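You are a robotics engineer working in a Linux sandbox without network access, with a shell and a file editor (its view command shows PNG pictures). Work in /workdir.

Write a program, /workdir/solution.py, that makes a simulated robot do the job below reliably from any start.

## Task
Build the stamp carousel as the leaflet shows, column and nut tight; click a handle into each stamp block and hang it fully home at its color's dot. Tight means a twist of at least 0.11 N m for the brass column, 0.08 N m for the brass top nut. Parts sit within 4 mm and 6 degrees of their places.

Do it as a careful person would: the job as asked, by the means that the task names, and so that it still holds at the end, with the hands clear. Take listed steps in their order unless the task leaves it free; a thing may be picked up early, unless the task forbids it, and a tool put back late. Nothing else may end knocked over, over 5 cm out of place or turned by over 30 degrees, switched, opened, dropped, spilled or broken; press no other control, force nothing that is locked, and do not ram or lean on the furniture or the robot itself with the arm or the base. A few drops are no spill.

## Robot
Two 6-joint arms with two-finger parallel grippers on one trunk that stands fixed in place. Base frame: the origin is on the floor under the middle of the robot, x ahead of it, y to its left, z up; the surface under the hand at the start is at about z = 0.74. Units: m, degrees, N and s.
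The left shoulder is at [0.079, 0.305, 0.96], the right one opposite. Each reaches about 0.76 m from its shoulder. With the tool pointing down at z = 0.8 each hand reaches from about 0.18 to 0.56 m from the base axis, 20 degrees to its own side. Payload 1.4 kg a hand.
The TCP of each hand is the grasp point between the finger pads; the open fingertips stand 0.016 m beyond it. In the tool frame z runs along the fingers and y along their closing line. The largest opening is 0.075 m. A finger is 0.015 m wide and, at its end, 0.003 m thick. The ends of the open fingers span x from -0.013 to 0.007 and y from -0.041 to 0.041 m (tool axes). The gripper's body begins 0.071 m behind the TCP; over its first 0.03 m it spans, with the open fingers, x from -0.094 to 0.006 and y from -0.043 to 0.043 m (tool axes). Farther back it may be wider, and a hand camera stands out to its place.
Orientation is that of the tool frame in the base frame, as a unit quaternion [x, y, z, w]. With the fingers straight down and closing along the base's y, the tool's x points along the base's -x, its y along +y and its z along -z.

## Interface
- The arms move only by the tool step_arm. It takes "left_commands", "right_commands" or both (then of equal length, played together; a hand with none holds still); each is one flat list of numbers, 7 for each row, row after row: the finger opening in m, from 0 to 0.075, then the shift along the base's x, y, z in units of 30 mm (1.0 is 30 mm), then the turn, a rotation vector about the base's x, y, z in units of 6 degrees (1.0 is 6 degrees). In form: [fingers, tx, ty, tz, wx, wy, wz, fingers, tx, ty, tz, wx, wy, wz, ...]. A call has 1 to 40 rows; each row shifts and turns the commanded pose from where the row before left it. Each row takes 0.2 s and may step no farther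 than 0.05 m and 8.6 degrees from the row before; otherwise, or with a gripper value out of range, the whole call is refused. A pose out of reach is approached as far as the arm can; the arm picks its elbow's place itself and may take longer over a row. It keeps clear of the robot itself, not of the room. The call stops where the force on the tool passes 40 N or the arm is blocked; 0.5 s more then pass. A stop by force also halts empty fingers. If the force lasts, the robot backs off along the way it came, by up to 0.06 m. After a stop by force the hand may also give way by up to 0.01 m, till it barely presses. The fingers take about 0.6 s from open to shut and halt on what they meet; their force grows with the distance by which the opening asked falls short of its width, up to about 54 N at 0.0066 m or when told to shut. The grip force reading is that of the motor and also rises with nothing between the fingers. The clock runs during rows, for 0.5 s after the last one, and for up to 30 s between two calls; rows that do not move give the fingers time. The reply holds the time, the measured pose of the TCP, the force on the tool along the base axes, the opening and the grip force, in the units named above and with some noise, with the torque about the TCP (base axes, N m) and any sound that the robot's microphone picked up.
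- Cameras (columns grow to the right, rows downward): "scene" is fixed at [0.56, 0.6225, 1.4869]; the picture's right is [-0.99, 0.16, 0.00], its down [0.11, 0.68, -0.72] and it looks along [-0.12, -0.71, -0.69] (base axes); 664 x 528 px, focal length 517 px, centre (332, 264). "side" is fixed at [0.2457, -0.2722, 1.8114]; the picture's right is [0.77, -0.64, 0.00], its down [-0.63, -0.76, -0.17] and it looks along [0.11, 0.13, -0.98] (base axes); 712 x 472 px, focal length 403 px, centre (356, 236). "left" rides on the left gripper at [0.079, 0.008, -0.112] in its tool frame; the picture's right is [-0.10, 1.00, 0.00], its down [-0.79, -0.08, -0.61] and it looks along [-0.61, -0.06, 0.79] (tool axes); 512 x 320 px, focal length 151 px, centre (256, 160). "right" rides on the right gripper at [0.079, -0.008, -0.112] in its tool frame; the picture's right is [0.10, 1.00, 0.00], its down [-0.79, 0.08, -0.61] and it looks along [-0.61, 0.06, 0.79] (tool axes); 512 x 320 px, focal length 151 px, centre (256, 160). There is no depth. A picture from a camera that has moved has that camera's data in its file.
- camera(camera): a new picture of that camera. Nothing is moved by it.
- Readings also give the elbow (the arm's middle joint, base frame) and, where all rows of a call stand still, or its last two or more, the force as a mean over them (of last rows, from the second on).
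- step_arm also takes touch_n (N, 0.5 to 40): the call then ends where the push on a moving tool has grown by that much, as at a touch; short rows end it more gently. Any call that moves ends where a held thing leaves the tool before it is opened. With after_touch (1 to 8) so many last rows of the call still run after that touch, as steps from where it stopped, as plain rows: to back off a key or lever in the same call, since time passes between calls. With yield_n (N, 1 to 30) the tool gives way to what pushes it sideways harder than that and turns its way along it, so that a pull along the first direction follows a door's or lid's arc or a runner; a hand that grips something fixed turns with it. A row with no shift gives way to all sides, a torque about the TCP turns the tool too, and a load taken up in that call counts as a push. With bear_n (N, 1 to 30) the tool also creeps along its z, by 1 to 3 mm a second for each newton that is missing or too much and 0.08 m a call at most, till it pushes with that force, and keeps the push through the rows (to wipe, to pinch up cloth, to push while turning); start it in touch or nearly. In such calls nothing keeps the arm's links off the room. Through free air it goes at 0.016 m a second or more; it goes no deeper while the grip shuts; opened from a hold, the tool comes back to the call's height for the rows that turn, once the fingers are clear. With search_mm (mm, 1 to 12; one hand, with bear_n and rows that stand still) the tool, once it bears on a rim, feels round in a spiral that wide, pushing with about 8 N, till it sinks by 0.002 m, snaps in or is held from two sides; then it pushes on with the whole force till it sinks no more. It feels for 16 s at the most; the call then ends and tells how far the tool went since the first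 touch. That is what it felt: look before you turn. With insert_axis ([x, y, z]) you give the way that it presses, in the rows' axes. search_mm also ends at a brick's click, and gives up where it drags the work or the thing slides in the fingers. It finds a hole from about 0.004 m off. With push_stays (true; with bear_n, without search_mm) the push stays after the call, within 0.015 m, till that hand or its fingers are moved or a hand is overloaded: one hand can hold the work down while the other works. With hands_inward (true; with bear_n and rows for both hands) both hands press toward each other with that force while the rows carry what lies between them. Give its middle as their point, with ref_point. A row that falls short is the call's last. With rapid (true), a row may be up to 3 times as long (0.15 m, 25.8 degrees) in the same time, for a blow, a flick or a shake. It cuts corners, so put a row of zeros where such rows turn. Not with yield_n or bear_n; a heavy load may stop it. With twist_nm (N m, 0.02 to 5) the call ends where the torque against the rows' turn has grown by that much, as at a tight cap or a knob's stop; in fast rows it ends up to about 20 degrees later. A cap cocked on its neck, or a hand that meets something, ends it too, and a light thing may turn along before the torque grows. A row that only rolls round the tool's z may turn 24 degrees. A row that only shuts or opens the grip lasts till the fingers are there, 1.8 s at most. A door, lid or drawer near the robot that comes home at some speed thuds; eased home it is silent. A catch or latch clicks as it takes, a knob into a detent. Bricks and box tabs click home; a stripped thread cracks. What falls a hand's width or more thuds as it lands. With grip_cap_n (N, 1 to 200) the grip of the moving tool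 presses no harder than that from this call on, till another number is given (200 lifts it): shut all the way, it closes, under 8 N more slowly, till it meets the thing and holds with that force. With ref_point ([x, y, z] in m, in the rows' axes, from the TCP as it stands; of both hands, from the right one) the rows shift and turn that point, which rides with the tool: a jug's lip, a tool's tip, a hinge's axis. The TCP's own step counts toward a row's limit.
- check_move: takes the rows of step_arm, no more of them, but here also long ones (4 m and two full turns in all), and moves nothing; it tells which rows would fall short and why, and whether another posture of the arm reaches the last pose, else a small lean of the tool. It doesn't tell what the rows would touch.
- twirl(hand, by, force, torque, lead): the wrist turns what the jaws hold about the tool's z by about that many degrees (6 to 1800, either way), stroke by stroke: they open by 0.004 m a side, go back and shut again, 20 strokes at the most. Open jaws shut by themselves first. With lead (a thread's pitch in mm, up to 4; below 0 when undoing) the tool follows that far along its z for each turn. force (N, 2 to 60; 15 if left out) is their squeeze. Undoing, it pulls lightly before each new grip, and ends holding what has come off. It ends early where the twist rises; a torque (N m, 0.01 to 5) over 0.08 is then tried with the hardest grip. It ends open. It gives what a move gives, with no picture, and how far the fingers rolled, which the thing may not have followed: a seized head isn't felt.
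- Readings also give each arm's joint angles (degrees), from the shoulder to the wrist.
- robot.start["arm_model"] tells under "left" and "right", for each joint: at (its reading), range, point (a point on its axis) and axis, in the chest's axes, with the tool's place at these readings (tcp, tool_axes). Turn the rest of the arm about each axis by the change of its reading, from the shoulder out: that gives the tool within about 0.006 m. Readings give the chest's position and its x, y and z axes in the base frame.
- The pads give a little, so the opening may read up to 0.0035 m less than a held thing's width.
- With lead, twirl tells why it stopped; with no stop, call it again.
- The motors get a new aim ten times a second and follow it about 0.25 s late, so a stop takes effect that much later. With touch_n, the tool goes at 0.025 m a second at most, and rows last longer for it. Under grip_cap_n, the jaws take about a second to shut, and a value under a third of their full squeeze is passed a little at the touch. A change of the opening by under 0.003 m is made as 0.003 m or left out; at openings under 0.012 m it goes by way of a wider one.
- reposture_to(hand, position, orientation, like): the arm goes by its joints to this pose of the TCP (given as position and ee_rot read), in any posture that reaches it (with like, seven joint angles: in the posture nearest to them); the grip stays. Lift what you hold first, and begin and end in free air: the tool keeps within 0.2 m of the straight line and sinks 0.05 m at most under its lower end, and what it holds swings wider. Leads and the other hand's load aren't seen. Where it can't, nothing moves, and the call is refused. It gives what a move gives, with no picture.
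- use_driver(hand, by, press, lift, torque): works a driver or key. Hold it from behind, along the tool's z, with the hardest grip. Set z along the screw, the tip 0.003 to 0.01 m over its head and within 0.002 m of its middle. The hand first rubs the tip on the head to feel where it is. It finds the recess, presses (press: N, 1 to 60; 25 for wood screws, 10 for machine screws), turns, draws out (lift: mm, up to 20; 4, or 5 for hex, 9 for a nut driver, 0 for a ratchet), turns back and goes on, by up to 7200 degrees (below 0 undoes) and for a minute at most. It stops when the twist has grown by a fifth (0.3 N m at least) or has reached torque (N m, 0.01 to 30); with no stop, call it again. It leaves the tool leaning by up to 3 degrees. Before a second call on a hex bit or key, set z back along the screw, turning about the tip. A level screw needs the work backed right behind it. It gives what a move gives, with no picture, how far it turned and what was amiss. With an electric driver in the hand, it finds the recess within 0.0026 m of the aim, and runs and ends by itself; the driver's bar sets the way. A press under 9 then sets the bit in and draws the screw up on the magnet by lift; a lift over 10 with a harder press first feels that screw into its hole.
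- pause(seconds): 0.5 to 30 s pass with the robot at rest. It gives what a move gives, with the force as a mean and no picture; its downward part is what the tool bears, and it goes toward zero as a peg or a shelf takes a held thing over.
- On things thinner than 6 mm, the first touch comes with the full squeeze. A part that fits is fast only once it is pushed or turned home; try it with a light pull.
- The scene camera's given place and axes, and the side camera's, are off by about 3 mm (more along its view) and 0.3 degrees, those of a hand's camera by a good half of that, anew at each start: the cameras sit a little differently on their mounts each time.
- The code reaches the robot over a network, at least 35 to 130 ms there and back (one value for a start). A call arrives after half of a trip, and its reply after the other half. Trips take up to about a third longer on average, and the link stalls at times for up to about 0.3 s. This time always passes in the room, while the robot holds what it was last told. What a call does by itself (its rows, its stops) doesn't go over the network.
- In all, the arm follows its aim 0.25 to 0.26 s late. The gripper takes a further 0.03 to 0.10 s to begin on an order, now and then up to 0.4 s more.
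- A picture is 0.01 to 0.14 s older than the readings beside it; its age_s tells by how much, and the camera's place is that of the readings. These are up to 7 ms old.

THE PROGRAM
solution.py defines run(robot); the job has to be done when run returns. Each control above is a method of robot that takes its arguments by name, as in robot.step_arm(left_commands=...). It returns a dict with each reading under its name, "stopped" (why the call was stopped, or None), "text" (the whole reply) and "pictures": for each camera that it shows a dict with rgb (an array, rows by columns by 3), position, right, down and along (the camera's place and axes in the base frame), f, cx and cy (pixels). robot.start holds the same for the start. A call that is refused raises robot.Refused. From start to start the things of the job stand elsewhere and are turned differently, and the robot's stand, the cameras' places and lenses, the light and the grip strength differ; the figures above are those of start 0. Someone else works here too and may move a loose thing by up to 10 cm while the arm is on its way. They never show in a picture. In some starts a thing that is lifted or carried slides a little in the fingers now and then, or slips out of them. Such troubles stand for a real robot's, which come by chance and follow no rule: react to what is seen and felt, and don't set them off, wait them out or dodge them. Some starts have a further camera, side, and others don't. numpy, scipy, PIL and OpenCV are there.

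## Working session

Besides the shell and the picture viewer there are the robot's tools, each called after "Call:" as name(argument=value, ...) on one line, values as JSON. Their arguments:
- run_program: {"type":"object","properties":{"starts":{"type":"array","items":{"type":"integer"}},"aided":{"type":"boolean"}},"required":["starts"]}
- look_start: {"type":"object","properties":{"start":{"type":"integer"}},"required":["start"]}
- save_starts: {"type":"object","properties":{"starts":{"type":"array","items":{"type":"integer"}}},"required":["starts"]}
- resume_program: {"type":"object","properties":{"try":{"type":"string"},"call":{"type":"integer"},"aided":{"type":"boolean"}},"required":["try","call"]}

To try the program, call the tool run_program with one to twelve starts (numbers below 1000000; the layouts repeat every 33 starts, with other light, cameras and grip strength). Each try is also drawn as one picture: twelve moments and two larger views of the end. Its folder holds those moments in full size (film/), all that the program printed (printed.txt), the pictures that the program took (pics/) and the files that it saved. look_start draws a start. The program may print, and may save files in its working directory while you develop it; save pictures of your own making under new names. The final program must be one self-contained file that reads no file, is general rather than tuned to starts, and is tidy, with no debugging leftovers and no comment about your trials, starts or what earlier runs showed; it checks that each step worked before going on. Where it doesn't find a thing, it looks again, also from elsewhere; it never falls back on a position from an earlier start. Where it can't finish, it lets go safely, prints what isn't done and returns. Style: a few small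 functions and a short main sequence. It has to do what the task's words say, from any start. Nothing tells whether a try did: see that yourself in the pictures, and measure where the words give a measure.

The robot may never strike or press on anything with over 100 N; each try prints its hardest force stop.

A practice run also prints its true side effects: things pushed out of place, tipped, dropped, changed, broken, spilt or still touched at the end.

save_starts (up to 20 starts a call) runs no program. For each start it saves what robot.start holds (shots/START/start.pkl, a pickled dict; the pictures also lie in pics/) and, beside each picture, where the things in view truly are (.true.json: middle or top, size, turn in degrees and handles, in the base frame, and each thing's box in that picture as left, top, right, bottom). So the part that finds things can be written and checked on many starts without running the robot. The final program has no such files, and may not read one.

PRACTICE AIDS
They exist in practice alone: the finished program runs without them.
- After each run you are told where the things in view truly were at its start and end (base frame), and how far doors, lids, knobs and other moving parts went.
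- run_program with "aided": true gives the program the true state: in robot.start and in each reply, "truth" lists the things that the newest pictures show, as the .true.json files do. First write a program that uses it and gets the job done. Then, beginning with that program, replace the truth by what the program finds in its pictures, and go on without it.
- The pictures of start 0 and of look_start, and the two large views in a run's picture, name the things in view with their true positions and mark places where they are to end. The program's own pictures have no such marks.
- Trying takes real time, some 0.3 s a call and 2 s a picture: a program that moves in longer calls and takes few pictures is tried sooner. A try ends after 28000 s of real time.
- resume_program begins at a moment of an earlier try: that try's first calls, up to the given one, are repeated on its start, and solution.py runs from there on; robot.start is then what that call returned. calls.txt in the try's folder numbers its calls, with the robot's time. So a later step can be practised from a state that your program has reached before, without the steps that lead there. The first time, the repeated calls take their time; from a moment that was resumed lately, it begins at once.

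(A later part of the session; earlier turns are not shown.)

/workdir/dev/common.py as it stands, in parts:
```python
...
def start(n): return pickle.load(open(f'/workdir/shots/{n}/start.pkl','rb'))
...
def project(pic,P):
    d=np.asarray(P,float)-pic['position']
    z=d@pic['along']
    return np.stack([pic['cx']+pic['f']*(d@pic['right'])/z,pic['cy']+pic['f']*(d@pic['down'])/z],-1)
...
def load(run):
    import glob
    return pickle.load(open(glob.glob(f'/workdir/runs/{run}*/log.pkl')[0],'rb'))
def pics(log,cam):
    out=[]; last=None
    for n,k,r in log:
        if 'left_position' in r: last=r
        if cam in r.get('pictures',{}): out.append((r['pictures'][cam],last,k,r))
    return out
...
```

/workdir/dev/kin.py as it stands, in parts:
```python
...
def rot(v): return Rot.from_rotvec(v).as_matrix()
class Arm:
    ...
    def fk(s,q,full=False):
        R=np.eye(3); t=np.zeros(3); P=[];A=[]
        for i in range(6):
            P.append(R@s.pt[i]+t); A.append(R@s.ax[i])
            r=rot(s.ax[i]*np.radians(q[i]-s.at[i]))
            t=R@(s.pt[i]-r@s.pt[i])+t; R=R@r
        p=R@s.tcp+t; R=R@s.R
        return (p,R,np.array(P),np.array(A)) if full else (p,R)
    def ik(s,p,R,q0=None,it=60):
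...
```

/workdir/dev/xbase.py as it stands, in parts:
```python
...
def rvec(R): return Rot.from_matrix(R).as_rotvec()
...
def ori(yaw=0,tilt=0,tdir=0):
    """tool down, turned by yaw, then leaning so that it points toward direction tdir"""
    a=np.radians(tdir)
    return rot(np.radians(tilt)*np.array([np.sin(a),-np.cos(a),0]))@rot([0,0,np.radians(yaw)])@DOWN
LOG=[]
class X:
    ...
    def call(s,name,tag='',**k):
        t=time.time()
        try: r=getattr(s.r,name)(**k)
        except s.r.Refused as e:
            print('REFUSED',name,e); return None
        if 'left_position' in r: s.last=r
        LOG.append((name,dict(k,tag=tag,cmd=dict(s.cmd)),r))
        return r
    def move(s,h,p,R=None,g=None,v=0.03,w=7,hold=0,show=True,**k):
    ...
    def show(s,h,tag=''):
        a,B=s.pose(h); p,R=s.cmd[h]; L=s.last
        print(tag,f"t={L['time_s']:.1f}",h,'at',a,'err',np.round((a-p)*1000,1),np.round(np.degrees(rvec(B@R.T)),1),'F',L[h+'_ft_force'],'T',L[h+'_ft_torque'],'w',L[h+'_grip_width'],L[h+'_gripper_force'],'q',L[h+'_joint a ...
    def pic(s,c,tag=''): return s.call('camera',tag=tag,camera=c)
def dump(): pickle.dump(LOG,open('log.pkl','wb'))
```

View /workdir/tmp/a.png

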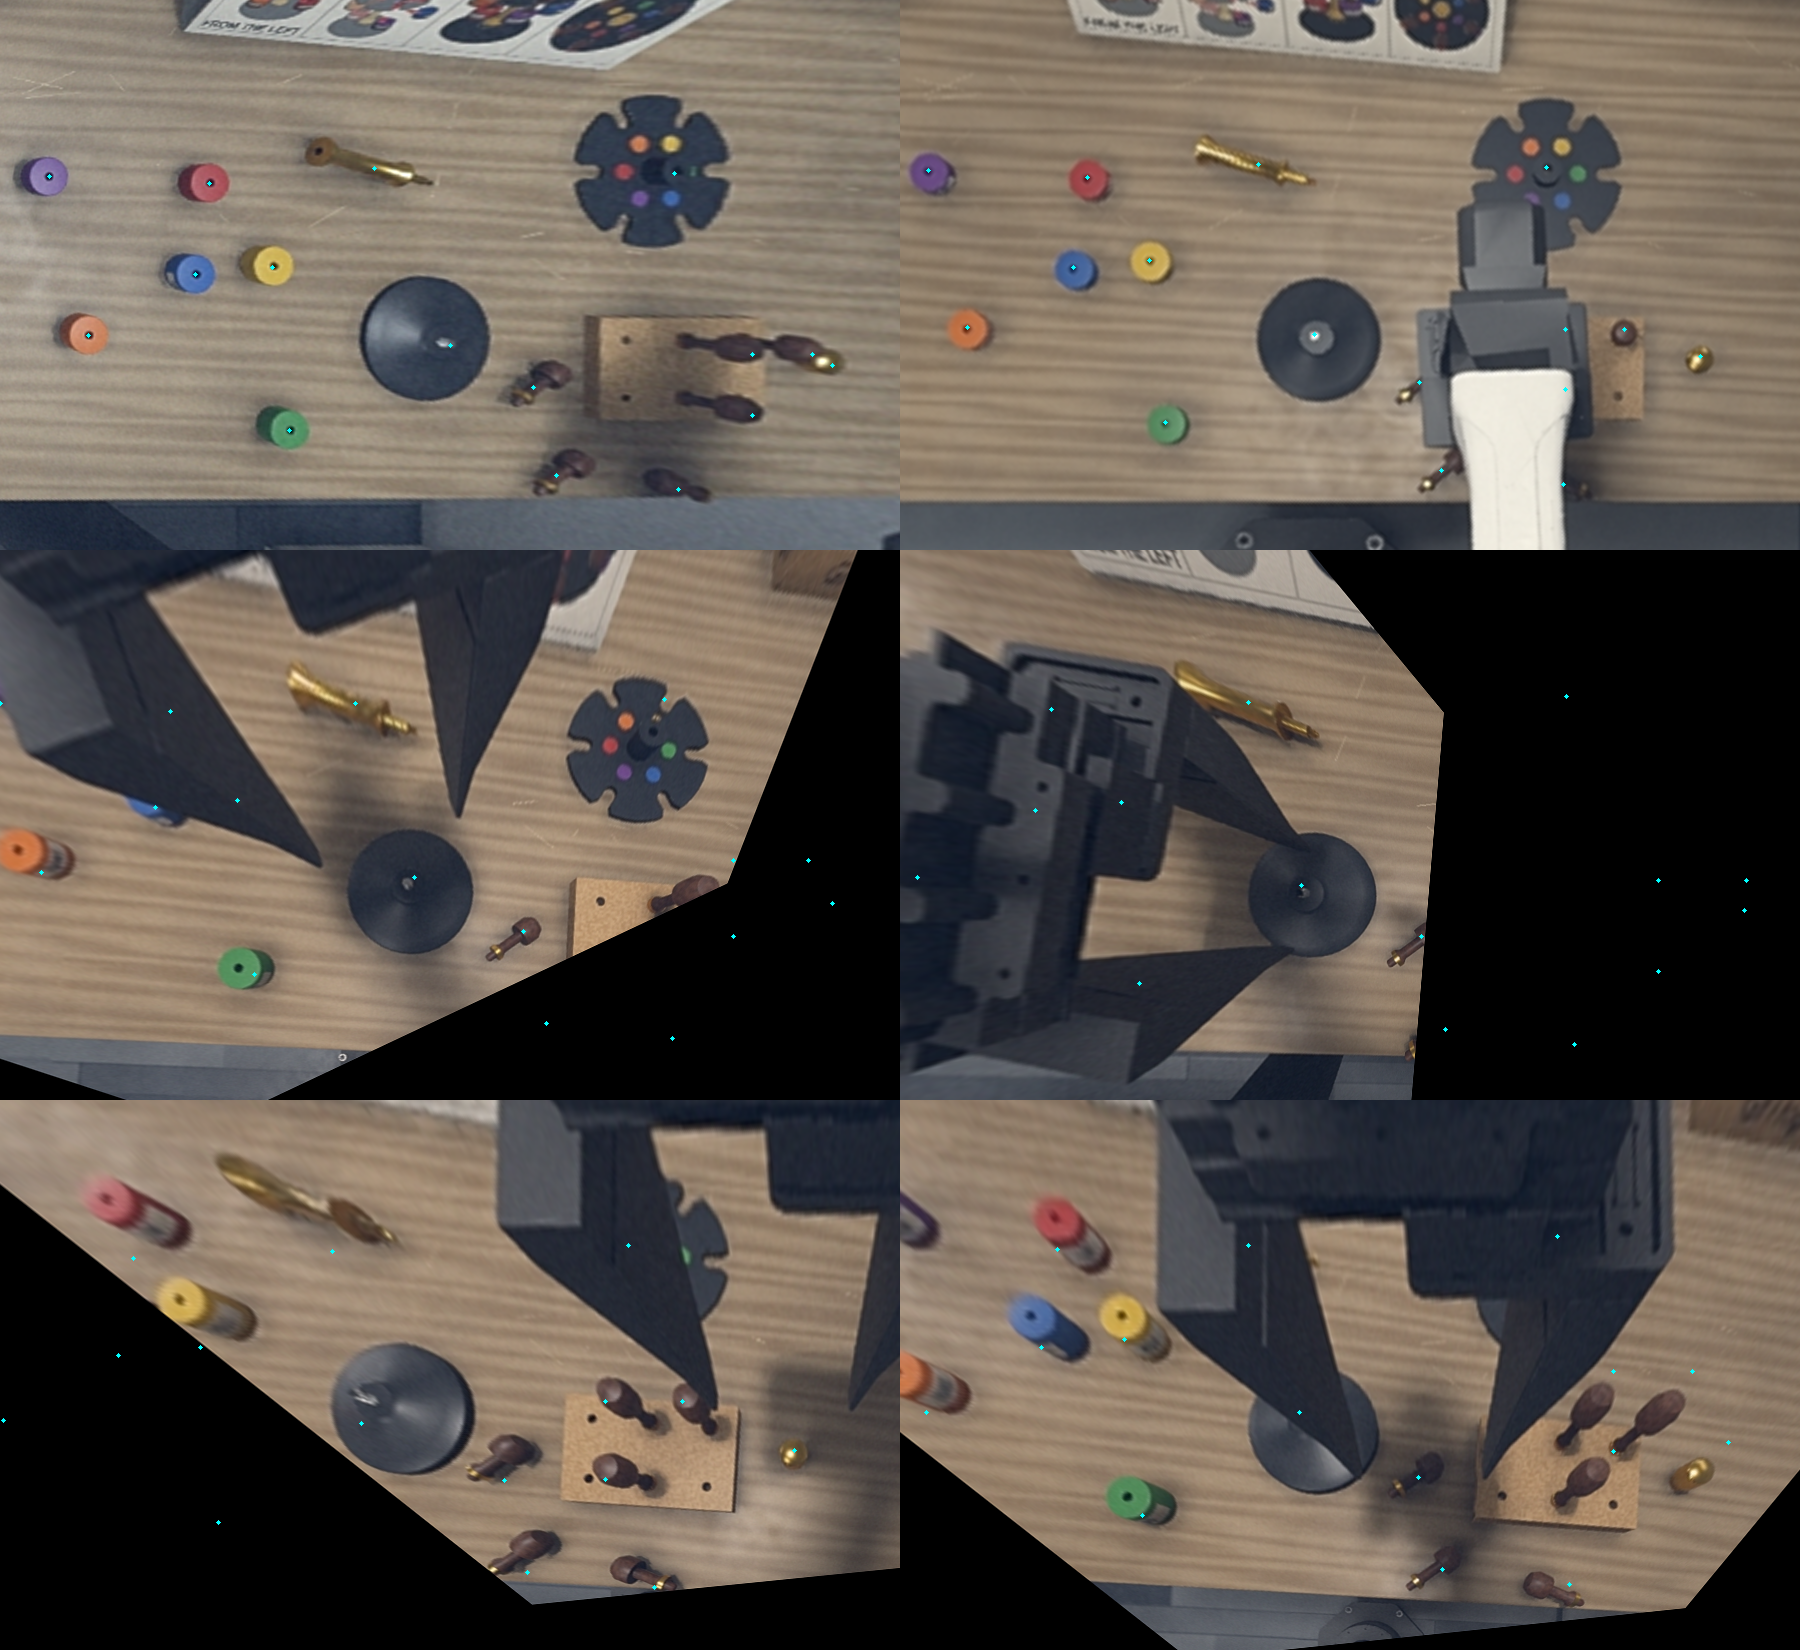

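```bash
cd /workdir/dev; cat > reg.py <<'E'
from common import *
from kin import *
from scipy.optimize import least_squares
def axes(p): return np.array([p['right'],p['down'],p['along']]).T
def moved(p,x):
    A=rot(x[3:])@axes(p); q=dict(p); q['position']=p['position']+x[:3]; q['right'],q['down'],q['along']=A.T; return q
def woodmask(rgb):
    f=cv2.GaussianBlur(rgb.astype(np.float32),(0,0),0.8)+4
    l=np.log(f); a=l[...,0]-l[...,1]; b=l[...,1]-l[...,2]
    cand=(a>0.05)&(a<0.3)&(b>0.08)&(b<0.45)
    m=np.array([np.median(a[cand]),np.median(b[cand])])
    ok=(abs(a-m[0])<0.07)&(abs(b-m[1])<0.13)
    return cv2.erode(cv2.morphologyEx(ok.astype(np.uint8),cv2.MORPH_CLOSE,np.ones((2,2))),np.ones((5,5))).astype(np.float32)
RES=0.002
def grid(x0,x1,y0,y1):
    X,Y=np.meshgrid(np.arange(x0,x1,RES),np.arange(y0,y1,RES),indexing='ij'); return np.stack([X,Y,np.full_like(X,0.74)],-1)
def grain(p,G,lay=None):
    if lay is None: lay=np.dstack([np.log(p['rgb'].astype(np.float32).sum(2)+10),woodmask(p['rgb'])])
    d=G-p['position']; z=d@p['along']
    uv=(project(p,G)-0.5).astype(np.float32); uv[z<0.01]=-9
    w=cv2.remap(lay,uv[...,0],uv[...,1],cv2.INTER_LINEAR); m=(w[...,1]>0.99).astype(np.float32); v=w[...,0]*m
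    bl=lambda s: cv2.GaussianBlur(v,(0,0),s)/(cv2.GaussianBlur(m,(0,0),s)+1e-4)
    g=(bl(1.0)-bl(4))*m
    g/=np.sqrt(cv2.GaussianBlur(g*g,(0,0),10)/(cv2.GaussianBlur(m,(0,0),10)+1e-3))+0.005
    return g,m
def register(p,ref,x=None,it=15,sig=(0.01,0.1)):
    c=p['position']; G=grid(c[0]-0.3,c[0]+0.4,c[1]-0.4,c[1]+0.4)
    gr,mr=grain(ref,G); lay=np.dstack([np.log(p['rgb'].astype(np.float32).sum(2)+10),woodmask(p['rgb'])])
    x=np.zeros(6) if x is None else x.copy()
    for k in range(it):
        q=moved(p,x); g,m=grain(q,G,lay)
        d=G-q['position']; dist=np.linalg.norm(d,axis=-1)
        w=cv2.erode(m*mr,np.ones((3,3)))*(dist<(0.22+0.03*k))*(-d[...,2]/dist>0.3)>0
        gx,gy=np.gradient((g+gr)/2,RES); D=d[w]
        n=np.stack([gx[w],gy[w],-(gx[w]*D[:,0]+gy[w]*D[:,1])/D[:,2]],1)
        J=np.c_[n,np.cross(D,n)]; e=(g-gr)[w]; W=1/(1+(e/0.7)**2)/30
        Pm=np.diag(1/np.repeat(sig,3)**2); H=(J.T*W)@J+Pm
        dx=np.linalg.solve(H,(J.T*W)@e-Pm@x)
        x[:3]+=dx[:3]; x[3:]=Rot.from_matrix(rot(dx[3:])@rot(x[3:])).as_rotvec()
    return x,np.corrcoef(g[w],gr[w])[0,1],w.sum(),np.sqrt(np.diag(np.linalg.inv(H)))
if __name__=='__main__':
    import time
    np.set_printoptions(precision=2,suppress=True,linewidth=170)
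    L=load('003'); P=pics(L,'right'); S=[p[0] for p in pics(L,'scene')]; D=[p[0] for p in pics(L,'side')]
    for i,(p,r,k,_) in enumerate(P):
        t=time.time()
        x,c,n,s=register(p,S[1],np.array([0,0,0,0,0,0.045]),20)
        tcp=np.array(r['right_position']); e=p['position']+x[:3]+rot(x[3:])@(tcp-p['position'])-tcp
        print(i,e*1000,np.degrees(x[3:]),round(c,2),n,s[:3]*1000,np.degrees(s[3:]),np.array(r['right_joint angles'])[[0,1,3,4,5,6]].round())
E
time python3 reg.py
```

```text
0 [-11.6   -9.46   8.9 ] [ 1.59 -0.54  1.09] 0.17 34230 [1.95 2.4  2.7 ] [0.19 0.35 0.13] [  2.  -4. 101.  83.  90.   2.]
1 [-1.4  -0.29 24.37] [-0.05  2.45  1.19] 0.15 36898 [1.57 1.89 2.08] [0.16 0.31 0.1 ] [  0.   3. 108.  69.  90.   0.]
2 [ -1.9  -14.53 -14.92] [ 3.47 -2.1   2.69] 0.35 32899 [0.66 1.27 0.88] [0.1  0.16 0.09] [27. 37. 80. 62. 90.  7.]
3 [ 3.71 -5.16 -7.18] [0.1  1.05 3.05] 0.57 24304 [0.61 1.35 0.74] [0.12 0.17 0.09] [27. 43. 86. 50. 90.  7.]
4 [-12.07   2.51   2.95] [-1.72 -1.23  3.37] 0.37 17971 [0.98 1.82 0.64] [0.18 0.2  0.18] [ 32.  42.  91.  48.  90. -47.]
5 [-1.81 -0.75  2.3 ] [-2.22 -0.79  3.76] 0.9 20078 [0.39 1.27 0.82] [0.12 0.15 0.11] [22. 39. 95. 46. 90. 62.]
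6 [ 3.29 -4.35 -8.14] [-0.06 -0.87  2.85] 0.39 21113 [0.76 1.64 1.07] [0.16 0.17 0.19] [ 29.  20. 123.   8.  95.   8.]
7 [ 1.91 -2.58 -4.78] [-0.94  1.05  2.84] 0.33 14799 [0.95 1.85 1.42] [0.2  0.34 0.25] [24. 49. 78. 22. 92.  3.]
8 [-2.48 -4.76 -3.49] [-1.03 -0.79  0.77] 0.48 15439 [0.93 1.53 0.82] [0.16 0.2  0.18] [ 27.  52.  76.  22.  93. -33.]
9 [-0.73 -1.67  3.48] [-2.68  0.51  2.76] 0.91 29729 [0.33 1.33 0.9 ] [0.09 0.16 0.12] [-5. 48. 78. 34. 89. -5.]
10 [-1.   -3.35  2.87] [-2.62  0.49  2.62] 0.91 23845 [0.37 1.5  0.95] [0.1  0.19 0.15] [-5. 54. 71. 35. 89. -5.]
11 [ 3.33 -3.55 -0.3 ] [0.23 2.48 5.22] 0.48 21193 [0.53 1.6  1.14] [0.13 0.22 0.19] [-6. 42. 96. 23. 88. -5.]
12 [ 1.09 -3.49  4.62] [-1.74  0.17  3.56] 0.9 39124 [0.44 0.97 0.71] [0.07 0.13 0.05] [-6. 41. 78. 62. 90. -6.]
13 [ 1.47 -3.66  4.17] [-1.21  0.69  3.6 ] 0.88 29877 [0.55 1.19 0.8 ] [0.09 0.15 0.07] [-27.  38.  83.  60.  90. -27.]
14 [ 2.01 -2.27  4.42] [-1.23  0.74  3.59] 0.88 23683 [0.36 1.35 0.74] [0.08 0.13 0.09] [-27.  43.  90.  47.  90. -27.]
15 [ 1.82 -3.41  3.79] [-1.22  0.61  3.68] 0.89 29647 [0.55 1.18 0.8 ] [0.09 0.15 0.07] [-27.  38.  84.  59.  90. -27.]
16 [ 0.41 -4.48  4.84] [-1.54  0.4   3.43] 0.9 32443 [0.37 1.01 0.67] [0.06 0.11 0.05] [-14.  30. 100.  50.  90. -14.]
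17 [ 0.55 -6.57  4.18] [-1.91 -0.53  3.44] 0.92 34034 [0.35 1.07 0.8 ] [0.06 0.12 0.06] [ 12.  20. 115.  46.  90.  12.]
18 [ 1.02 -6.6   4.11] [-1.96 -0.64  3.39] 0.91 26911 [0.32 1.23 0.72] [0.05 0.11 0.08] [ 14.  26. 119.  35.  90.  14.]
19 [-10.17  -0.07   8.71] [-3.01  0.49  2.56] 0.34 16704 [1.09 1.85 1.14] [0.24 0.23 0.26] [ 24.  22. 126.  32.  90. -65.]
20 [-0.62 -2.07  3.09] [-2.16 -0.45  3.49] 0.88 13821 [0.68 2.11 0.9 ] [0.16 0.15 0.31] [  8.  18. 133.  30.  90.  98.]
21 [ 1.12 -2.84 -7.44] [-0.29 -2.09  3.93] 0.57 18718 [0.82 1.61 1.35] [0.12 0.22 0.17] [ -0.  21. 121.  38.  60.  -0.]
22 [ 3.42 -2.41  6.38] [-1.66 -0.12  3.46] 0.9 24299 [0.43 1.21 1.01] [0.07 0.16 0.08] [ 27.  32. 104.  58. 116.  31.]
23 [-12.82   2.05  -0.59] [-1.39 -2.41  4.16] 0.45 15151 [0.65 2.1  1.35] [0.21 0.17 0.26] [51. 52. 71. 56. 90.  1.]
24 [-0.58  7.6  -1.38] [-1.72 -0.21 -2.24] 0.2 26445 [1.14 2.28 1.71] [0.24 0.28 0.19] [51. 48. 56. 76. 90.  1.]
real	0m21.327s
user	0m18.935s
sys	0m3.305s
```

```bash
cd /workdir; cat > dev/x2.py <<'E'
def run(robot):
    x=X(robot); rng=np.random.default_rng(1)
    A={h:Arm(robot.start['arm_model'][h],np.array(robot.start['chest position'])) for h in ('left','right')}
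    try:
        x.move('right',[0.19,-0.3,0.96],ori()); x.move('left',[0.19,0.3,0.96],ori())
        x.pic('scene'); x.pic('side')
        for h,s in (('right',-1),('left',1)):
            x.pic(h); n=0
            while n<26:
                p=np.array([rng.uniform(0.3,0.5),s*rng.uniform(-0.02,0.42),rng.uniform(0.86,0.92)])
                az=np.degrees(np.arctan2(p[1]-s*0.3,p[0]-0.06))
                R=ori(az+rng.uniform(-100,100),rng.choice([0,0,20,40]),az+rng.uniform(-120,120))
                q,e=A[h].ik(p,R)
                if e>1e-3 or np.min(np.minimum(q-A[h].rng[:,0],A[h].rng[:,1]-q))<8: continue
                p0,R0=x.cmd[h]
                q0=A[h].ik(p0,R0)[0]; rows=[]; m=int(max(abs(q-q0).max()/5,3))
                for k in range(1,m+1):
                    a,B=A[h].fk(q0+(q-q0)*k/m); a[2]=max(a[2],0.86)
                    rows+=[0.075,*((a-p0)/0.03),*(np.degrees(rvec(B@R0.T))/6)]; p0,R0=a,B
                try: r=robot.step_arm(**{h+'_commands':[float(v) for v in rows]})
                except robot.Refused as e: print('refused'); continue
                x.cmd[h]=(p0,R0); x.last=r; LOG.append(('step_arm',dict(cmd=dict(x.cmd),h=h),r))
                x.show(h); x.pic(h); n+=1
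            x.move(h,[0.38,s*0.2,0.88],ori(-s*15))
            p,R=x.cmd[h]
            for k in range(30):
                d=rng.normal(size=3)*rng.choice([0.001,0.003,0.006]); p=p+d; x.move(h,p,R,hold=int(rng.choice([0,0,3])))
                if k%6==0: x.call('pause',seconds=1.0); x.show(h,'pause')
            x.move(h,[0.19,s*0.3,0.96],ori())
    finally: dump(); print('.'*1500)
E
cat dev/xbase.py dev/kin.py dev/x2.py > solution.py
```

```text
(no output)
```

Call:
run_program(starts=[1,3,5,6])

```text
start 1: the program ran to its end; ended at 257 s after 188 calls; force stops 0; side effects: none; picture: runs/004_start1/film.png
truly, at the start (base frame, m): carousel foot middle [0.451, -0.095, 0.755], turned -150.0 degrees; slotted wheel middle [0.581, -0.45, 0.751], turned -176.0 degrees; red stamp block middle [0.574, -0.021, 0.75], turned 74.0 degrees; orange stamp block middle [0.465, 0.253, 0.75], turned 177.0 degrees; yellow stamp block middle [0.535, 0.051, 0.75], turned -46.0 degrees; green stamp block middle [0.391, 0.056, 0.75], turned -93.0 degrees; blue stamp block middle [0.457, 0.119, 0.75], turned -98.0 degrees; purple stamp block middle [0.631, 0.157, 0.75], turned -13.0 degrees; brass column middle [0.494, -0.258, 0.754], turned 135.0 degrees; brass top nut middle [0.335, -0.21, 0.752], turned 12.0 degrees; stamp handle middle [0.348, -0.264, 0.752], turned -9.0 degrees; stamp handle middle [0.279, -0.322, 0.752], turned -9.0 degrees; stamp handle middle [0.407, -0.51, 0.752], turned 54.0 degrees; stamp handle middle [0.395, -0.255, 0.751], turned 86.0 degrees; stamp handle middle [0.398, -0.36, 0.774], turned -90.0 degrees; stamp handle middle [0.453, -0.357, 0.752], turned 157.0 degrees
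truly, at the end (base frame, m): carousel foot middle [0.451, -0.095, 0.755], turned -150.0 degrees; slotted wheel middle [0.581, -0.45, 0.751], turned -176.0 degrees; red stamp block middle [0.574, -0.021, 0.75], turned 74.0 degrees; orange stamp block middle [0.465, 0.253, 0.75], turned 177.0 degrees; yellow stamp block middle [0.535, 0.051, 0.75], turned -46.0 degrees; green stamp block middle [0.391, 0.056, 0.75], turned -93.0 degrees; blue stamp block middle [0.457, 0.119, 0.75], turned -98.0 degrees; purple stamp block middle [0.631, 0.157, 0.75], turned -13.0 degrees; brass column middle [0.494, -0.258, 0.754], turned 135.0 degrees; brass top nut middle [0.335, -0.21, 0.752], turned 12.0 degrees; stamp handle middle [0.348, -0.264, 0.752], turned -9.0 degrees; stamp handle middle [0.279, -0.322, 0.752], turned -9.0 degrees; stamp handle middle [0.407, -0.51, 0.752], turned 54.0 degrees; stamp handle middle [0.395, -0.255, 0.751], turned 86.0 degrees; stamp handle middle [0.398, -0.36, 0.774], turned -90.0 degrees; stamp handle middle [0.453, -0.357, 0.752], turned 157.0 degrees
[-0.02, 0.01, 0.02] w 0.075 0.1 q [11.6, 30.2, 0.0, 88.6, 61.2, 90.1, -3.3] stop None
 t=252.7 left at [0.4058 0.2323 0.8824] err [-0.4  0.6 -0.3] [ 0.1 -0.   0.2] F [0.2, 0.0, 0.1] T [-0.02, 0.01, 0.0] w 0.075 0.0 q [11.5, 30.2, 0.0, 88.7, 61.2, 90.1, -3.3] stop None
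 t=253.5 left at [0.4043 0.2352 0.8824] err [ 0.3  0.8 -3.4] [0.1 0.2 0.2] F [1.0, -0.6, 0.5] T [-0.03, 0.01, -0.02] w 0.075 0.0 q [11.2, 30.0, 0.0, 89.0, 61.3, 90.1, -3.6] stop None
 t=254.3 left at [0.4018 0.2355 0.8822] err [-0.6  0.9 -3.1] [0.2 0.3 0.2] F [1.7, -0.4, 0.3] T [-0.01, -0.01, 0.03] w 0.075 0.0 q [11.2, 29.6, 0.0, 89.6, 61.2, 90.1, -3.6] stop None
 t=255.0 left at [0.4021 0.2374 0.8821] err [-1.4  1.  -3.4] [0.2 0.3 0.2] F [1.0, 0.1, 0.4] T [0.07, 0.0, 0.02] w 0.075 0.0 q [10.9, 29.6, 0.0, 89.6, 61.2, 90.1, -3.9] stop None
 t=257.4 left at [0.1915 0.3016 0.962 ] err [1.5 1.6 2. ] [ 0.2 -0.6  0.1] F [0.1, -0.2, 0.0] T [-0.01, 0.01, -0.01] w 0.075 0.0 q [-0.3, -22.1, 0.0, 126.3, 75.2, 90.2, -0.2] stop None
............................................................................................................................................................................................................................................................................................................................................................................................................................................................................................................................................................................................................................................................................................................................................................................................................................................................................................................................................................................................................................................................................................................................................................................................................................................................................................................................................................................................................................................................................................................................................................

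start 3: the program ran to its end; ended at 279 s after 187 calls; force stops 0; side effects: none; picture: runs/004_start3/film.png
truly, at the start (base frame, m): carousel foot middle [0.453, -0.177, 0.755], turned 78.0 degrees; slotted wheel middle [0.598, -0.613, 0.751], turned 107.0 degrees; red stamp block middle [0.616, 0.015, 0.75], turned 79.0 degrees; orange stamp block middle [0.493, 0.085, 0.75], turned 122.0 degrees; yellow stamp block middle [0.656, -0.099, 0.75], turned -62.0 degrees; green stamp block middle [0.52, -0.012, 0.75], turned -107.0 degrees; blue stamp block middle [0.422, 0.005, 0.75], turned 49.0 degrees; purple stamp block middle [0.672, 0.177, 0.75], turned -141.0 degrees; brass column middle [0.687, -0.217, 0.754], turned -133.0 degrees; brass top nut middle [0.454, -0.566, 0.752], turned 51.0 degrees; stamp handle middle [0.324, -0.241, 0.752], turned 97.0 degrees; stamp handle middle [0.351, -0.339, 0.751], turned 160.0 degrees; stamp handle middle [0.335, -0.427, 0.752], turned 98.0 degrees; stamp handle middle [0.538, -0.375, 0.752], turned -28.0 degrees; stamp handle middle [0.448, -0.41, 0.774], turned -90.0 degrees; stamp handle middle [0.372, -0.498, 0.752], turned -20.0 degrees
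truly, at the end (base frame, m): carousel foot middle [0.453, -0.177, 0.755], turned 78.0 degrees; slotted wheel middle [0.598, -0.613, 0.751], turned 107.0 degrees; red stamp block middle [0.616, 0.015, 0.75], turned 79.0 degrees; orange stamp block middle [0.493, 0.085, 0.75], turned 122.0 degrees; yellow stamp block middle [0.656, -0.099, 0.75], turned -62.0 degrees; green stamp block middle [0.52, -0.012, 0.75], turned -107.0 degrees; blue stamp block middle [0.422, 0.005, 0.75], turned 49.0 degrees; purple stamp block middle [0.672, 0.177, 0.75], turned -141.0 degrees; brass column middle [0.687, -0.217, 0.754], turned -133.0 degrees; brass top nut middle [0.454, -0.566, 0.752], turned 51.0 degrees; stamp handle middle [0.324, -0.241, 0.752], turned 97.0 degrees; stamp handle middle [0.351, -0.339, 0.751], turned 160.0 degrees; stamp handle middle [0.335, -0.427, 0.752], turned 98.0 degrees; stamp handle middle [0.538, -0.375, 0.752], turned -28.0 degrees; stamp handle middle [0.448, -0.41, 0.774], turned -90.0 degrees; stamp handle middle [0.372, -0.498, 0.752], turned -20.0 degrees
 T [0.01, 0.04, 0.03] w 0.075 0.1 q [18.8, 31.0, 0.0, 84.1, 65.1, 90.0, 4.0] stop None
 t=272.8 left at [0.4003 0.1804 0.8964] err [-3.   0.4  3. ] [0.  0.  0.2] F [-0.9, 0.4, -0.4] T [0.01, 0.01, -0.02] w 0.075 0.0 q [18.9, 31.3, 0.0, 83.6, 65.1, 90.0, 4.0] stop None
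 t=274.3 left at [0.4005 0.1809 0.8965] err [-1.3 -0.   1.8] [0.  0.  0.2] F [-0.4, 0.1, -0.4] T [0.07, -0.01, 0.03] w 0.075 0.0 q [18.8, 31.3, 0.0, 83.6, 65.1, 90.0, 4.0] stop None
 t=275.1 left at [0.4004 0.1808 0.8965] err [-2.1  0.   1.1] [0.  0.1 0.2] F [-1.9, -0.4, 0.5] T [0.02, -0.01, -0.01] w 0.075 0.1 q [18.8, 31.3, 0.0, 83.6, 65.2, 90.0, 4.0] stop None
 t=276.6 left at [0.4042 0.1838 0.9003] err [-1.  -0.1  2.1] [-0.  -0.3  0.3] F [-2.3, 0.7, -0.3] T [0.02, -0.02, 0.01] w 0.075 0.1 q [18.3, 31.4, 0.0, 82.5, 65.8, 90.0, 3.5] stop None
 t=279.1 left at [0.1925 0.3001 0.9604] err [2.5 0.1 0.4] [ 0.1 -0.6  0.2] F [1.3, -0.4, 0.5] T [0.0, 0.01, 0.04] w 0.075 0.0 q [0.1, -21.7, 0.0, 126.4, 74.8, 90.1, 0.2] stop None
............................................................................................................................................................................................................................................................................................................................................................................................................................................................................................................................................................................................................................................................................................................................................................................................................................................................................................................................................................................................................................................................................................................................................................................................................................................................................................................................................................................................................................................................................................................................................................

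start 5: the program ran to its end; ended at 260 s after 187 calls; force stops 0; side effects: none; picture: runs/004_start5/film.png
truly, at the start (base frame, m): carousel foot middle [0.562, -0.007, 0.755], turned -88.0 degrees; slotted wheel middle [0.598, -0.322, 0.751], turned -114.0 degrees; red stamp block middle [0.623, 0.165, 0.75], turned 104.0 degrees; orange stamp block middle [0.51, 0.362, 0.75], turned 61.0 degrees; yellow stamp block middle [0.511, 0.097, 0.75], turned -15.0 degrees; green stamp block middle [0.401, 0.096, 0.75], turned -166.0 degrees; blue stamp block middle [0.537, 0.171, 0.75], turned 108.0 degrees; purple stamp block middle [0.517, 0.274, 0.75], turned -130.0 degrees; brass column middle [0.584, -0.155, 0.754], turned 178.0 degrees; brass top nut middle [0.51, -0.489, 0.752], turned 125.0 degrees; stamp handle middle [0.416, -0.056, 0.752], turned -11.0 degrees; stamp handle middle [0.328, -0.249, 0.752], turned 22.0 degrees; stamp handle middle [0.397, -0.394, 0.752], turned 165.0 degrees; stamp handle middle [0.448, -0.205, 0.774], turned -90.0 degrees; stamp handle middle [0.448, -0.26, 0.774], turned -90.0 degrees; stamp handle middle [0.464, -0.4, 0.752], turned -95.0 degrees
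truly, at the end (base frame, m): carousel foot middle [0.562, -0.007, 0.755], turned -88.0 degrees; slotted wheel middle [0.598, -0.322, 0.751], turned -114.0 degrees; red stamp block middle [0.623, 0.165, 0.75], turned 104.0 degrees; orange stamp block middle [0.51, 0.362, 0.75], turned 61.0 degrees; yellow stamp block middle [0.511, 0.097, 0.75], turned -15.0 degrees; green stamp block middle [0.401, 0.096, 0.75], turned -166.0 degrees; blue stamp block middle [0.537, 0.171, 0.75], turned 108.0 degrees; purple stamp block middle [0.517, 0.274, 0.75], turned -130.0 degrees; brass column middle [0.584, -0.155, 0.754], turned 178.0 degrees; brass top nut middle [0.51, -0.489, 0.752], turned 125.0 degrees; stamp handle middle [0.416, -0.056, 0.752], turned -11.0 degrees; stamp handle middle [0.328, -0.249, 0.752], turned 22.0 degrees; stamp handle middle [0.397, -0.394, 0.752], turned 165.0 degrees; stamp handle middle [0.448, -0.205, 0.774], turned -90.0 degrees; stamp handle middle [0.448, -0.26, 0.774], turned -90.0 degrees; stamp handle middle [0.464, -0.4, 0.752], turned -95.0 degrees
] w 0.0751 0.1 q [19.0, 31.2, 0.0, 83.9, 65.1, 90.3, 4.2] stop None
 t=254.0 left at [0.4003 0.1804 0.8961] err [-3.   0.4  2.7] [ 0.3 -0.   0.3] F [-3.4, 0.6, -0.7] T [0.01, 0.01, 0.02] w 0.0751 0.0 q [19.0, 31.4, 0.0, 83.5, 65.2, 90.3, 4.3] stop None
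 t=255.3 left at [0.4006 0.1809 0.8963] err [-1.2 -0.   1.6] [ 0.3 -0.   0.3] F [-1.0, 0.3, -0.7] T [-0.01, 0.01, 0.01] w 0.0751 0.1 q [18.9, 31.4, 0.0, 83.5, 65.2, 90.3, 4.2] stop None
 t=256.1 left at [0.4013 0.1808 0.8977] err [-1.2  0.   2.3] [ 0.3 -0.   0.3] F [-1.5, 1.5, -0.2] T [-0.01, -0.02, -0.01] w 0.0751 0.1 q [18.9, 31.4, 0.0, 83.2, 65.4, 90.3, 4.2] stop None
 t=257.4 left at [0.4039 0.1839 0.9006] err [-1.3 -0.   2.4] [ 0.2 -0.3  0.4] F [-1.8, 0.5, -0.3] T [0.03, -0.02, 0.02] w 0.0751 0.1 q [18.3, 31.5, 0.0, 82.4, 66.0, 90.3, 3.7] stop None
 t=259.8 left at [0.1921 0.2997 0.9616] err [ 2.1 -0.3  1.6] [ 0.2 -0.3  0. ] F [0.6, -1.6, 0.2] T [-0.02, -0.01, 0.0] w 0.0751 0.1 q [0.2, -21.6, 0.0, 126.1, 75.2, 90.2, 0.3] stop None
............................................................................................................................................................................................................................................................................................................................................................................................................................................................................................................................................................................................................................................................................................................................................................................................................................................................................................................................................................................................................................................................................................................................................................................................................................................................................................................................................................................................................................................................................................................................................................

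start 6: the program ran to its end; ended at 259 s after 187 calls; force stops 0; side effects: none; picture: runs/004_start6/film.png
truly, at the start (base frame, m): carousel foot middle [0.625, -0.121, 0.755], turned -79.0 degrees; slotted wheel middle [0.735, -0.414, 0.751], turned -65.0 degrees; red stamp block middle [0.658, 0.04, 0.75], turned 118.0 degrees; orange stamp block middle [0.404, 0.221, 0.75], turned -4.0 degrees; yellow stamp block middle [0.474, -0.071, 0.75], turned 98.0 degrees; green stamp block middle [0.486, 0.034, 0.75], turned 146.0 degrees; blue stamp block middle [0.574, 0.129, 0.75], turned -135.0 degrees; purple stamp block middle [0.635, 0.257, 0.75], turned -152.0 degrees; brass column middle [0.445, -0.165, 0.753], turned 111.0 degrees; brass top nut middle [0.518, -0.602, 0.752], turned -113.0 degrees; stamp handle middle [0.406, -0.053, 0.752], turned -58.0 degrees; stamp handle middle [0.394, -0.257, 0.752], turned 71.0 degrees; stamp handle middle [0.365, -0.394, 0.752], turned 127.0 degrees; stamp handle middle [0.514, -0.105, 0.751], turned 174.0 degrees; stamp handle middle [0.521, -0.309, 0.774], turned -86.0 degrees; stamp handle middle [0.525, -0.363, 0.774], turned -86.0 degrees
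truly, at the end (base frame, m): carousel foot middle [0.625, -0.121, 0.755], turned -79.0 degrees; slotted wheel middle [0.735, -0.414, 0.751], turned -65.0 degrees; red stamp block middle [0.658, 0.04, 0.75], turned 118.0 degrees; orange stamp block middle [0.404, 0.221, 0.75], turned -4.0 degrees; yellow stamp block middle [0.474, -0.071, 0.75], turned 98.0 degrees; green stamp block middle [0.486, 0.034, 0.75], turned 146.0 degrees; blue stamp block middle [0.574, 0.129, 0.75], turned -135.0 degrees; purple stamp block middle [0.635, 0.257, 0.75], turned -152.0 degrees; brass column middle [0.445, -0.165, 0.753], turned 111.0 degrees; brass top nut middle [0.518, -0.602, 0.752], turned -113.0 degrees; stamp handle middle [0.406, -0.053, 0.752], turned -58.0 degrees; stamp handle middle [0.394, -0.257, 0.752], turned 71.0 degrees; stamp handle middle [0.365, -0.394, 0.752], turned 127.0 degrees; stamp handle middle [0.514, -0.105, 0.751], turned 174.0 degrees; stamp handle middle [0.521, -0.309, 0.774], turned -86.0 degrees; stamp handle middle [0.525, -0.363, 0.774], turned -86.0 degrees
0.02, 0.01] w 0.075 0.0 q [18.9, 31.1, 0.0, 83.9, 65.0, 90.2, 3.9] stop None
 t=253.4 left at [0.4005 0.1804 0.8965] err [-2.8  0.4  3.1] [ 0.2 -0.1 -0.1] F [-0.7, 0.9, -0.5] T [0.01, -0.01, 0.0] w 0.075 0.0 q [18.9, 31.3, 0.0, 83.7, 65.0, 90.2, 4.0] stop None
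 t=254.8 left at [0.4006 0.1808 0.8965] err [-1.2 -0.1  1.8] [ 0.2 -0.1  0.1] F [-1.6, 0.1, -0.1] T [0.0, 0.0, 0.04] w 0.075 0.1 q [18.9, 31.2, 0.0, 83.7, 65.0, 90.2, 3.9] stop None
 t=255.6 left at [0.4006 0.1808 0.8965] err [-1.9  0.   1.1] [ 0.2 -0.1  0.1] F [-1.4, -0.2, -0.3] T [0.02, -0.01, 0.01] w 0.075 0.0 q [18.8, 31.2, 0.0, 83.7, 65.0, 90.2, 3.9] stop None
 t=256.9 left at [0.4039 0.1834 0.9002] err [-1.3 -0.5  2. ] [-0.  -0.3  0.2] F [-1.9, 0.8, -0.5] T [-0.01, -0.03, 0.03] w 0.075 0.1 q [18.4, 31.3, 0.0, 82.7, 65.6, 90.2, 3.6] stop None
 t=259.3 left at [0.1927 0.3    0.9592] err [ 2.7  0.  -0.8] [ 0.3 -0.6  0.2] F [1.1, -1.0, 0.3] T [0.0, -0.05, 0.03] w 0.075 0.0 q [0.2, -21.7, 0.0, 126.7, 74.4, 90.3, 0.4] stop None
............................................................................................................................................................................................................................................................................................................................................................................................................................................................................................................................................................................................................................................................................................................................................................................................................................................................................................................................................................................................................................................................................................................................................................................................................................................................................................................................................................................................................................................................................................................................................................
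```

```bash
cd /workdir; ls runs
```

```text
003_start0
004_start1
004_start3
004_start5
004_start6
```

```bash
cd /workdir/dev; cat > reg2.py <<'E'
from reg import *
class Map:
    def __init__(s,ref):
        s.G=grid(0.15,0.9,-0.85,0.85); g,m=grain(ref,s.G); m=cv2.erode(m,np.ones((3,3)))
        gx,gy=np.gradient(g,RES); s.L=np.dstack([g*m,m,gx*m,gy*m]).astype(np.float32); s.o=s.G[0,0,:2]
    def at(s,P):
        uv=((P[...,:2]-s.o)/RES).astype(np.float32).reshape(-1,P.shape[-2],2)
        return cv2.remap(s.L,uv[...,1],uv[...,0],cv2.INTER_LINEAR)
def samples(p,n=4000):
    c=p['position']; G=grid(c[0]-0.4,c[0]+0.4,c[1]-0.4,c[1]+0.4); g,m=grain(p,G)
    d=G-c; dist=np.linalg.norm(d,axis=-1); w=(cv2.erode(m,np.ones((3,3)))>0)&(dist<0.45)&(-d[...,2]/dist>0.3)
    i=np.random.default_rng(0).permutation(w.sum())[:n]
    return d[w][i],g[w][i]
def hit(c,D): return c[...,None,:]+D*((0.74-c[...,None,2:])/D[...,2:])
def polish(M,c,D,g,x,it=8,sig=(0.01,0.1)):
    x=x.copy(); Pm=np.diag(1/np.repeat(sig,3)**2)
    for k in range(it):
        P=hit(c+x[:3],D@rot(x[3:]).T); v=M.at(P)[0]; w=v[:,1]>0.99; d=(P-c-x[:3])[w]; v=v[w]
        if w.sum()<100: return x,0,np.eye(6)
        n=np.c_[v[:,2:],-(v[:,2:]*d[:,:2]).sum(1)/d[:,2]]; J=np.c_[n,np.cross(d,n)]; e=g[w]-v[:,0]; W=1/(1+(e/0.7)**2)/4
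        H=(J.T*W)@J; dx=np.linalg.solve(H+Pm,(J.T*W)@e-Pm@x)
        x[:3]+=dx[:3]; x[3:]=Rot.from_matrix(rot(dx[3:])@rot(x[3:])).as_rotvec()
    return x,np.corrcoef(g[w],v[:,0])[0,1],H
def search(M,p,tcp,n=6000,sr=2.5,st=0.005):
    D,g=samples(p); c=p['position']; rng=np.random.default_rng(0)
    if len(g)<300: return None
    r=rng.normal(size=(n,3))*np.radians(sr); R=rot(r); t=rng.normal(size=(n,3))*st+R@(c-tcp)-(c-tcp)
    v=M.at(hit(c+t,D[:400]@R.transpose(0,2,1))); sc=(v[...,0]*g[:400]).sum(1)
    out=[polish(M,c,D[:1500],g[:1500],np.r_[t[i],r[i]],6) for i in np.argsort(-sc)[:12]]
    return polish(M,c,D,g,max(out,key=lambda o:o[1])[0])
def locate(M,p,tcp):
    o=search(M,p,tcp)
    if o is None: return None
    x=o[0]; q=moved(p,x); D,g=samples(q,8000)
    if len(g)<300: return None
    y,c,H=polish(M,q['position'],D,g,np.zeros(6),8,(0.02,0.2))
    return np.r_[x[:3]+y[:3],Rot.from_matrix(rot(y[3:])@rot(x[3:])).as_rotvec()],c,H
if __name__=='__main__':
    import sys
    np.set_printoptions(precision=1,suppress=True,linewidth=170)
    out={}
    for n in (1,3,5,6):
      L=load(f'004_start{n}'); M=Map(pics(L,'scene')[1][0])
      for h in ('right','left'):
        out[n,h]=[]
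        for i,(p,r,k,_) in enumerate(pics(L,h)):
            tcp=np.array(r[h+'_position']); o=locate(M,p,tcp)
            if o is None: continue
            x,c,H=o; e=p['position']+x[:3]+rot(x[3:])@(tcp-p['position'])-tcp; q=np.array(r[h+'_joint angles'])[[0,1,3,4,5,6]]
            if n==3: print(n,h,i,e*1000,np.degrees(x[3:]),round(c,2),q.round())
            p={k:v for k,v in p.items() if k!='rgb'}
            out[n,h].append(dict(x=x,c=c,H=H,q=q,p=p,tcp=tcp,R=Rot.from_quat(r[h+'_ee_rot']).as_matrix()))
        print(n,h,np.array([100*o['c'] for o in out[n,h]]).round())
    pickle.dump(out,open('../tmp/reg.pkl','wb'))
E
time python3 reg2.py
```

```text
1 right [90. 92. 92. 91. 90. 91. 93. 92. 93. 89. 92. 95. 91. 93. 92. 90. 94. 92. 90. 90. 94. 90. 92. 91. 93. 86. 90. 89.]
1 left [94. 87. 95. 93. 93. 93. 92. 90. 90. 92. 94. 94. 92. 94. 92. 93. 94. 93. 92. 92. 95. 92. 92. 94. 92. 92. 91. 91.]
3 right 0 [ 0.5 -6.7  9.4] [-1.3  1.3  2.1] 0.71 [-12.  -4. 113.  70.  90. -13.]
3 right 1 [-1.6  1.2 -3.8] [-2.3 -1.1  1.4] 0.8 [ -0. -22. 126.  75.  90.  -1.]
3 right 2 [ 3.8 -0.9  6.8] [-1.3  0.7  2. ] 0.92 [ -9.  23. 103.  55.  90. -82.]
3 right 3 [-2.6 -2.8  2.3] [-1.9  0.2  1.9] 0.92 [13. 36. 76. 67. 90. 88.]
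3 right 4 [-0.4 -6.6  2.4] [-2.1 -0.3  1.9] 0.89 [23. 36. 75. 70. 90. 36.]
3 right 5 [ 5.8 -6.5  3.3] [-2.1 -0.8  1.9] 0.93 [ 40.  36.  79.  64.  90. -45.]
3 right 6 [ 1.4 -4.5  4.8] [-1.1  0.7  2.1] 0.88 [-14.  27.  86.  67.  90. -41.]
3 right 7 [-4.2  2.   0.8] [-0.8  1.2  1.9] 0.82 [-37.  -0. 130.  36.  76.  62.]
3 right 8 [-4.8  1.   1.6] [-2.3  0.5  1.4] 0.91 [  1.  12. 110.  38.  91.  86.]
3 right 9 [ 0.9 -4.1  9.1] [-2.5  0.7  1.3] 0.8 [ 21.   1. 121.  51. 108.  -6.]
3 right 10 [ 3.5 -4.2  4.8] [-1.8 -0.1  2.2] 0.93 [ 18.  41.  69.  70.  90. -46.]
3 right 11 [ 2.7 -4.7  4.8] [-1.5  0.5  2.1] 0.93 [  2.  32.  89.  59.  90. -55.]
3 right 12 [ 3.1 -3.6  6.6] [-1.4  0.5  2. ] 0.82 [ -3.   4. 117.  60.  90. -66.]
3 right 13 [ 4.4 -6.7  4.4] [-1.7 -0.2  1.9] 0.89 [ 17.   2. 121.  58.  90. -59.]
3 right 14 [ 0.8 -4.2  5.1] [-2.6 -0.   0.8] 0.89 [ 24. -23. 154.  12. 103. -81.]
3 right 15 [-3.8 -0.3  2. ] [-2.   0.2  2.2] 0.92 [12. 39. 71. 70. 90. 89.]
3 right 16 [ 0.9 -3.2  4.3] [-1.4  0.5  2.2] 0.92 [ -3.  46.  55.  79.  90. -29.]
3 right 17 [ 2.9 -6.8  5.1] [-1.3  0.3  1.9] 0.82 [ -2.  14. 116.  50.  90. -57.]
3 right 18 [ 0.3 -3.4  4.2] [-2.  -0.1  2. ] 0.91 [ 31.  35.  76.  78. 107.  67.]
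3 right 19 [ 3.5 -6.1  3.9] [-2.2 -0.5  2.1] 0.89 [ 28.  25. 101.  54.  90. -23.]
3 right 20 [ 3.6 -3.8  5. ] [-1.6  0.1  2.2] 0.92 [ 11.  30.  87.  62.  90. -67.]
3 right 21 [ 4.4 -2.2  6.1] [-2.2  0.   1.7] 0.9 [ 32.  14. 121.  42. 109. -82.]
3 right 22 [ 6.7 -6.3  2.3] [-2.2 -1.2  2. ] 0.92 [ 49.  39.  75.  65.  90. -48.]
3 right 23 [-1.1 -6.2  1.1] [-2.5 -0.3  1.7] 0.89 [ 19.  12. 111.  40.  82.   5.]
3 right 24 [ 0.3 -2.6  6.7] [-1.4  0.8  2.2] 0.88 [  7.  46.  65.  72. 110.  17.]
3 right 25 [ 0.5 -8.1  1.7] [-2.3 -0.6  2. ] 0.87 [31. 27. 95. 58. 90. 33.]
3 right 26 [-1.1 -4.5  5.6] [-2.2  0.4  1.9] 0.88 [ 22.  34.  87.  54. 109.   9.]
3 right 27 [-4.  -5.5 -0.6] [-2.7  0.1  0.7] 0.85 [  9. -20. 146.  15.  79.  33.]
3 right [71. 80. 92. 92. 89. 93. 88. 82. 91. 80. 93. 93. 82. 89. 89. 92. 92. 82. 91. 89. 92. 90. 92. 89. 88. 87. 88. 85.]
3 left 0 [ 1.2 -1.3 -1.4] [ 1.2 -1.6 -1.2] 0.95 [ -9.   8. 102.  71.  90.  -8.]
3 left 1 [2.6 5.7 9.6] [ 1.  -0.5 -1.4] 0.96 [ -0. -22. 126.  75.  90.  -0.]
3 left 2 [ 2.6 -4.5  0. ] [ 0.8 -2.1 -1. ] 0.92 [ 30.  30.  82.  69.  90. -14.]
3 left 3 [-0.3 -3.  -0.2] [ 1.5 -1.1 -1.3] 0.95 [ 2. 30. 92. 57. 90. 56.]
3 left 4 [ 2.6 -5.7  1.7] [ 1.1 -1.6 -1. ] 0.93 [ 21.  24.  93.  64. 110.   2.]
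3 left 5 [ 3.  -4.6 -0.7] [ 1.1 -2.1 -1.2] 0.94 [ 28.  17. 105.  58.  90.  21.]
3 left 6 [ 1.1 -7.2  1.6] [ 0.9 -1.7 -1.2] 0.94 [ 10.  38.  72.  69.  90. -81.]
3 left 7 [-0.2 -7.9 -0.4] [ 0.2 -2.  -0.9] 0.93 [ 49.  26.  88.  67.  90. -92.]
3 left 8 [-0.2 -6.8  0.1] [ 0.4 -2.  -1.3] 0.92 [ 45.  52.  55.  72.  90. -79.]
3 left 9 [-0.1 -9.4  4.2] [ 1.2 -1.6 -0.7] 0.95 [ 18. -13. 143.  25. 122. -46.]
3 left 10 [ 3.  -4.6 -0.8] [ 0.8 -2.4 -1. ] 0.92 [37. 29. 88. 62. 90.  4.]
3 left 11 [-1.6 -4.6 -0.4] [ 1.7 -0.8 -1.2] 0.95 [-13.  10. 118.  53.  90.  74.]
3 left 12 [ 2.2 -6.9 -0.3] [ 0.6 -2.2 -1. ] 0.93 [ 42.  36.  77.  66.  90. -22.]
3 left 13 [ 0.1 -9.6  1.1] [ 1.3 -0.8 -1.3] 0.95 [ -6.   2. 130.  45. 109.  69.]
3 left 14 [ 1.8 -3.3  0.2] [ 1.4 -1.5 -0.9] 0.95 [  4.  48.  61.  70.  90. -10.]
3 left 15 [ 2.3 -4.4  0.4] [ 1.1 -1.7 -1. ] 0.92 [  7.  23. 102.  56.  90. -25.]
3 left 16 [ 1.9 -4.2 -1.1] [ 1.4 -2.3 -0.5] 0.92 [31. 27. 86. 52. 77. 32.]
3 left 17 [-0.8 -7.9  4.3] [ 1.3 -1.1 -0.4] 0.96 [ -0.  10. 118.  13.  89. -55.]
3 left 18 [ 2.  -5.3  1.9] [ 0.7 -1.8 -1. ] 0.94 [ 16.  17. 109.  54.  90. -72.]
3 left 19 [ 0.5 -3.9  1.1] [ 1.3 -1.6 -0.6] 0.93 [ 29.  16. 113.  35. 101.  86.]
3 left 20 [ 0.3 -6.1  4.5] [ 1.2 -1.6 -0.4] 0.94 [ 13. -11. 148.   5. 104. -28.]
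3 left 21 [ 3.3 -4.1 -0.8] [ 0.5 -2.5 -1. ] 0.95 [ 25.  31.  79.  78.  72. -69.]
3 left 22 [ 1.8 -4.9 -0.1] [ 0.9 -1.9 -1.1] 0.94 [ 46.  24.  89.  68. 109.  50.]
3 left 23 [ 1.5 -3.2  1.1] [ 1.7 -1.6 -0.7] 0.95 [ -2.  -3. 129.  42.  75. -21.]
3 left 24 [ 2.3 -3.5 -1.9] [ 1.2 -2.3 -0.9] 0.91 [23. 40. 75. 65. 70. -2.]
3 left 25 [ 0.8 -2.9 -0.3] [ 1.4 -1.6 -1.3] 0.93 [ 18.  20. 102.  58.  90.  53.]
3 left 26 [ 1.1 -2.1 -0.1] [ 1.4 -1.4 -1.2] 0.94 [ 6. 29. 93. 58. 90. 39.]
3 left 27 [ 2.8 -8.5  0.8] [ 0.8 -1.6 -1.4] 0.96 [  4.  50.  62.  75. 108. -54.]
3 left [95. 96. 92. 95. 93. 94. 94. 93. 92. 95. 92. 95. 93. 95. 95. 92. 92. 96. 94. 93. 94. 95. 94. 95. 91. 93. 94. 96.]
5 right [88. 96. 92. 93. 92. 93. 92. 94. 94. 94. 94. 96. 93. 85. 85. 94. 95. 93. 92. 85. 92. 92. 92. 90. 96. 92. 92. 92.]
5 left [95. 98. 92. 91. 93. 95. 93. 92. 91. 93. 93. 93. 92. 93. 91. 90. 93. 92. 93. 94. 93. 93. 95. 95. 94. 94. 93. 91.]
6 right [84. 97. 92. 94. 93. 89. 92. 97. 96. 94. 96. 95. 95. 93. 92. 94. 95. 95. 94. 94. 96. 93. 92. 94. 95. 94. 94. 94.]
6 left [97. 94. 95. 97. 95. 95. 96. 91. 91. 98. 94. 98. 95. 97. 96. 96. 92. 97. 97. 94. 96. 94. 94. 96. 90. 96. 97. 96.]
real	3m55.965s
user	1m33.649s
sys	2m30.458s
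```

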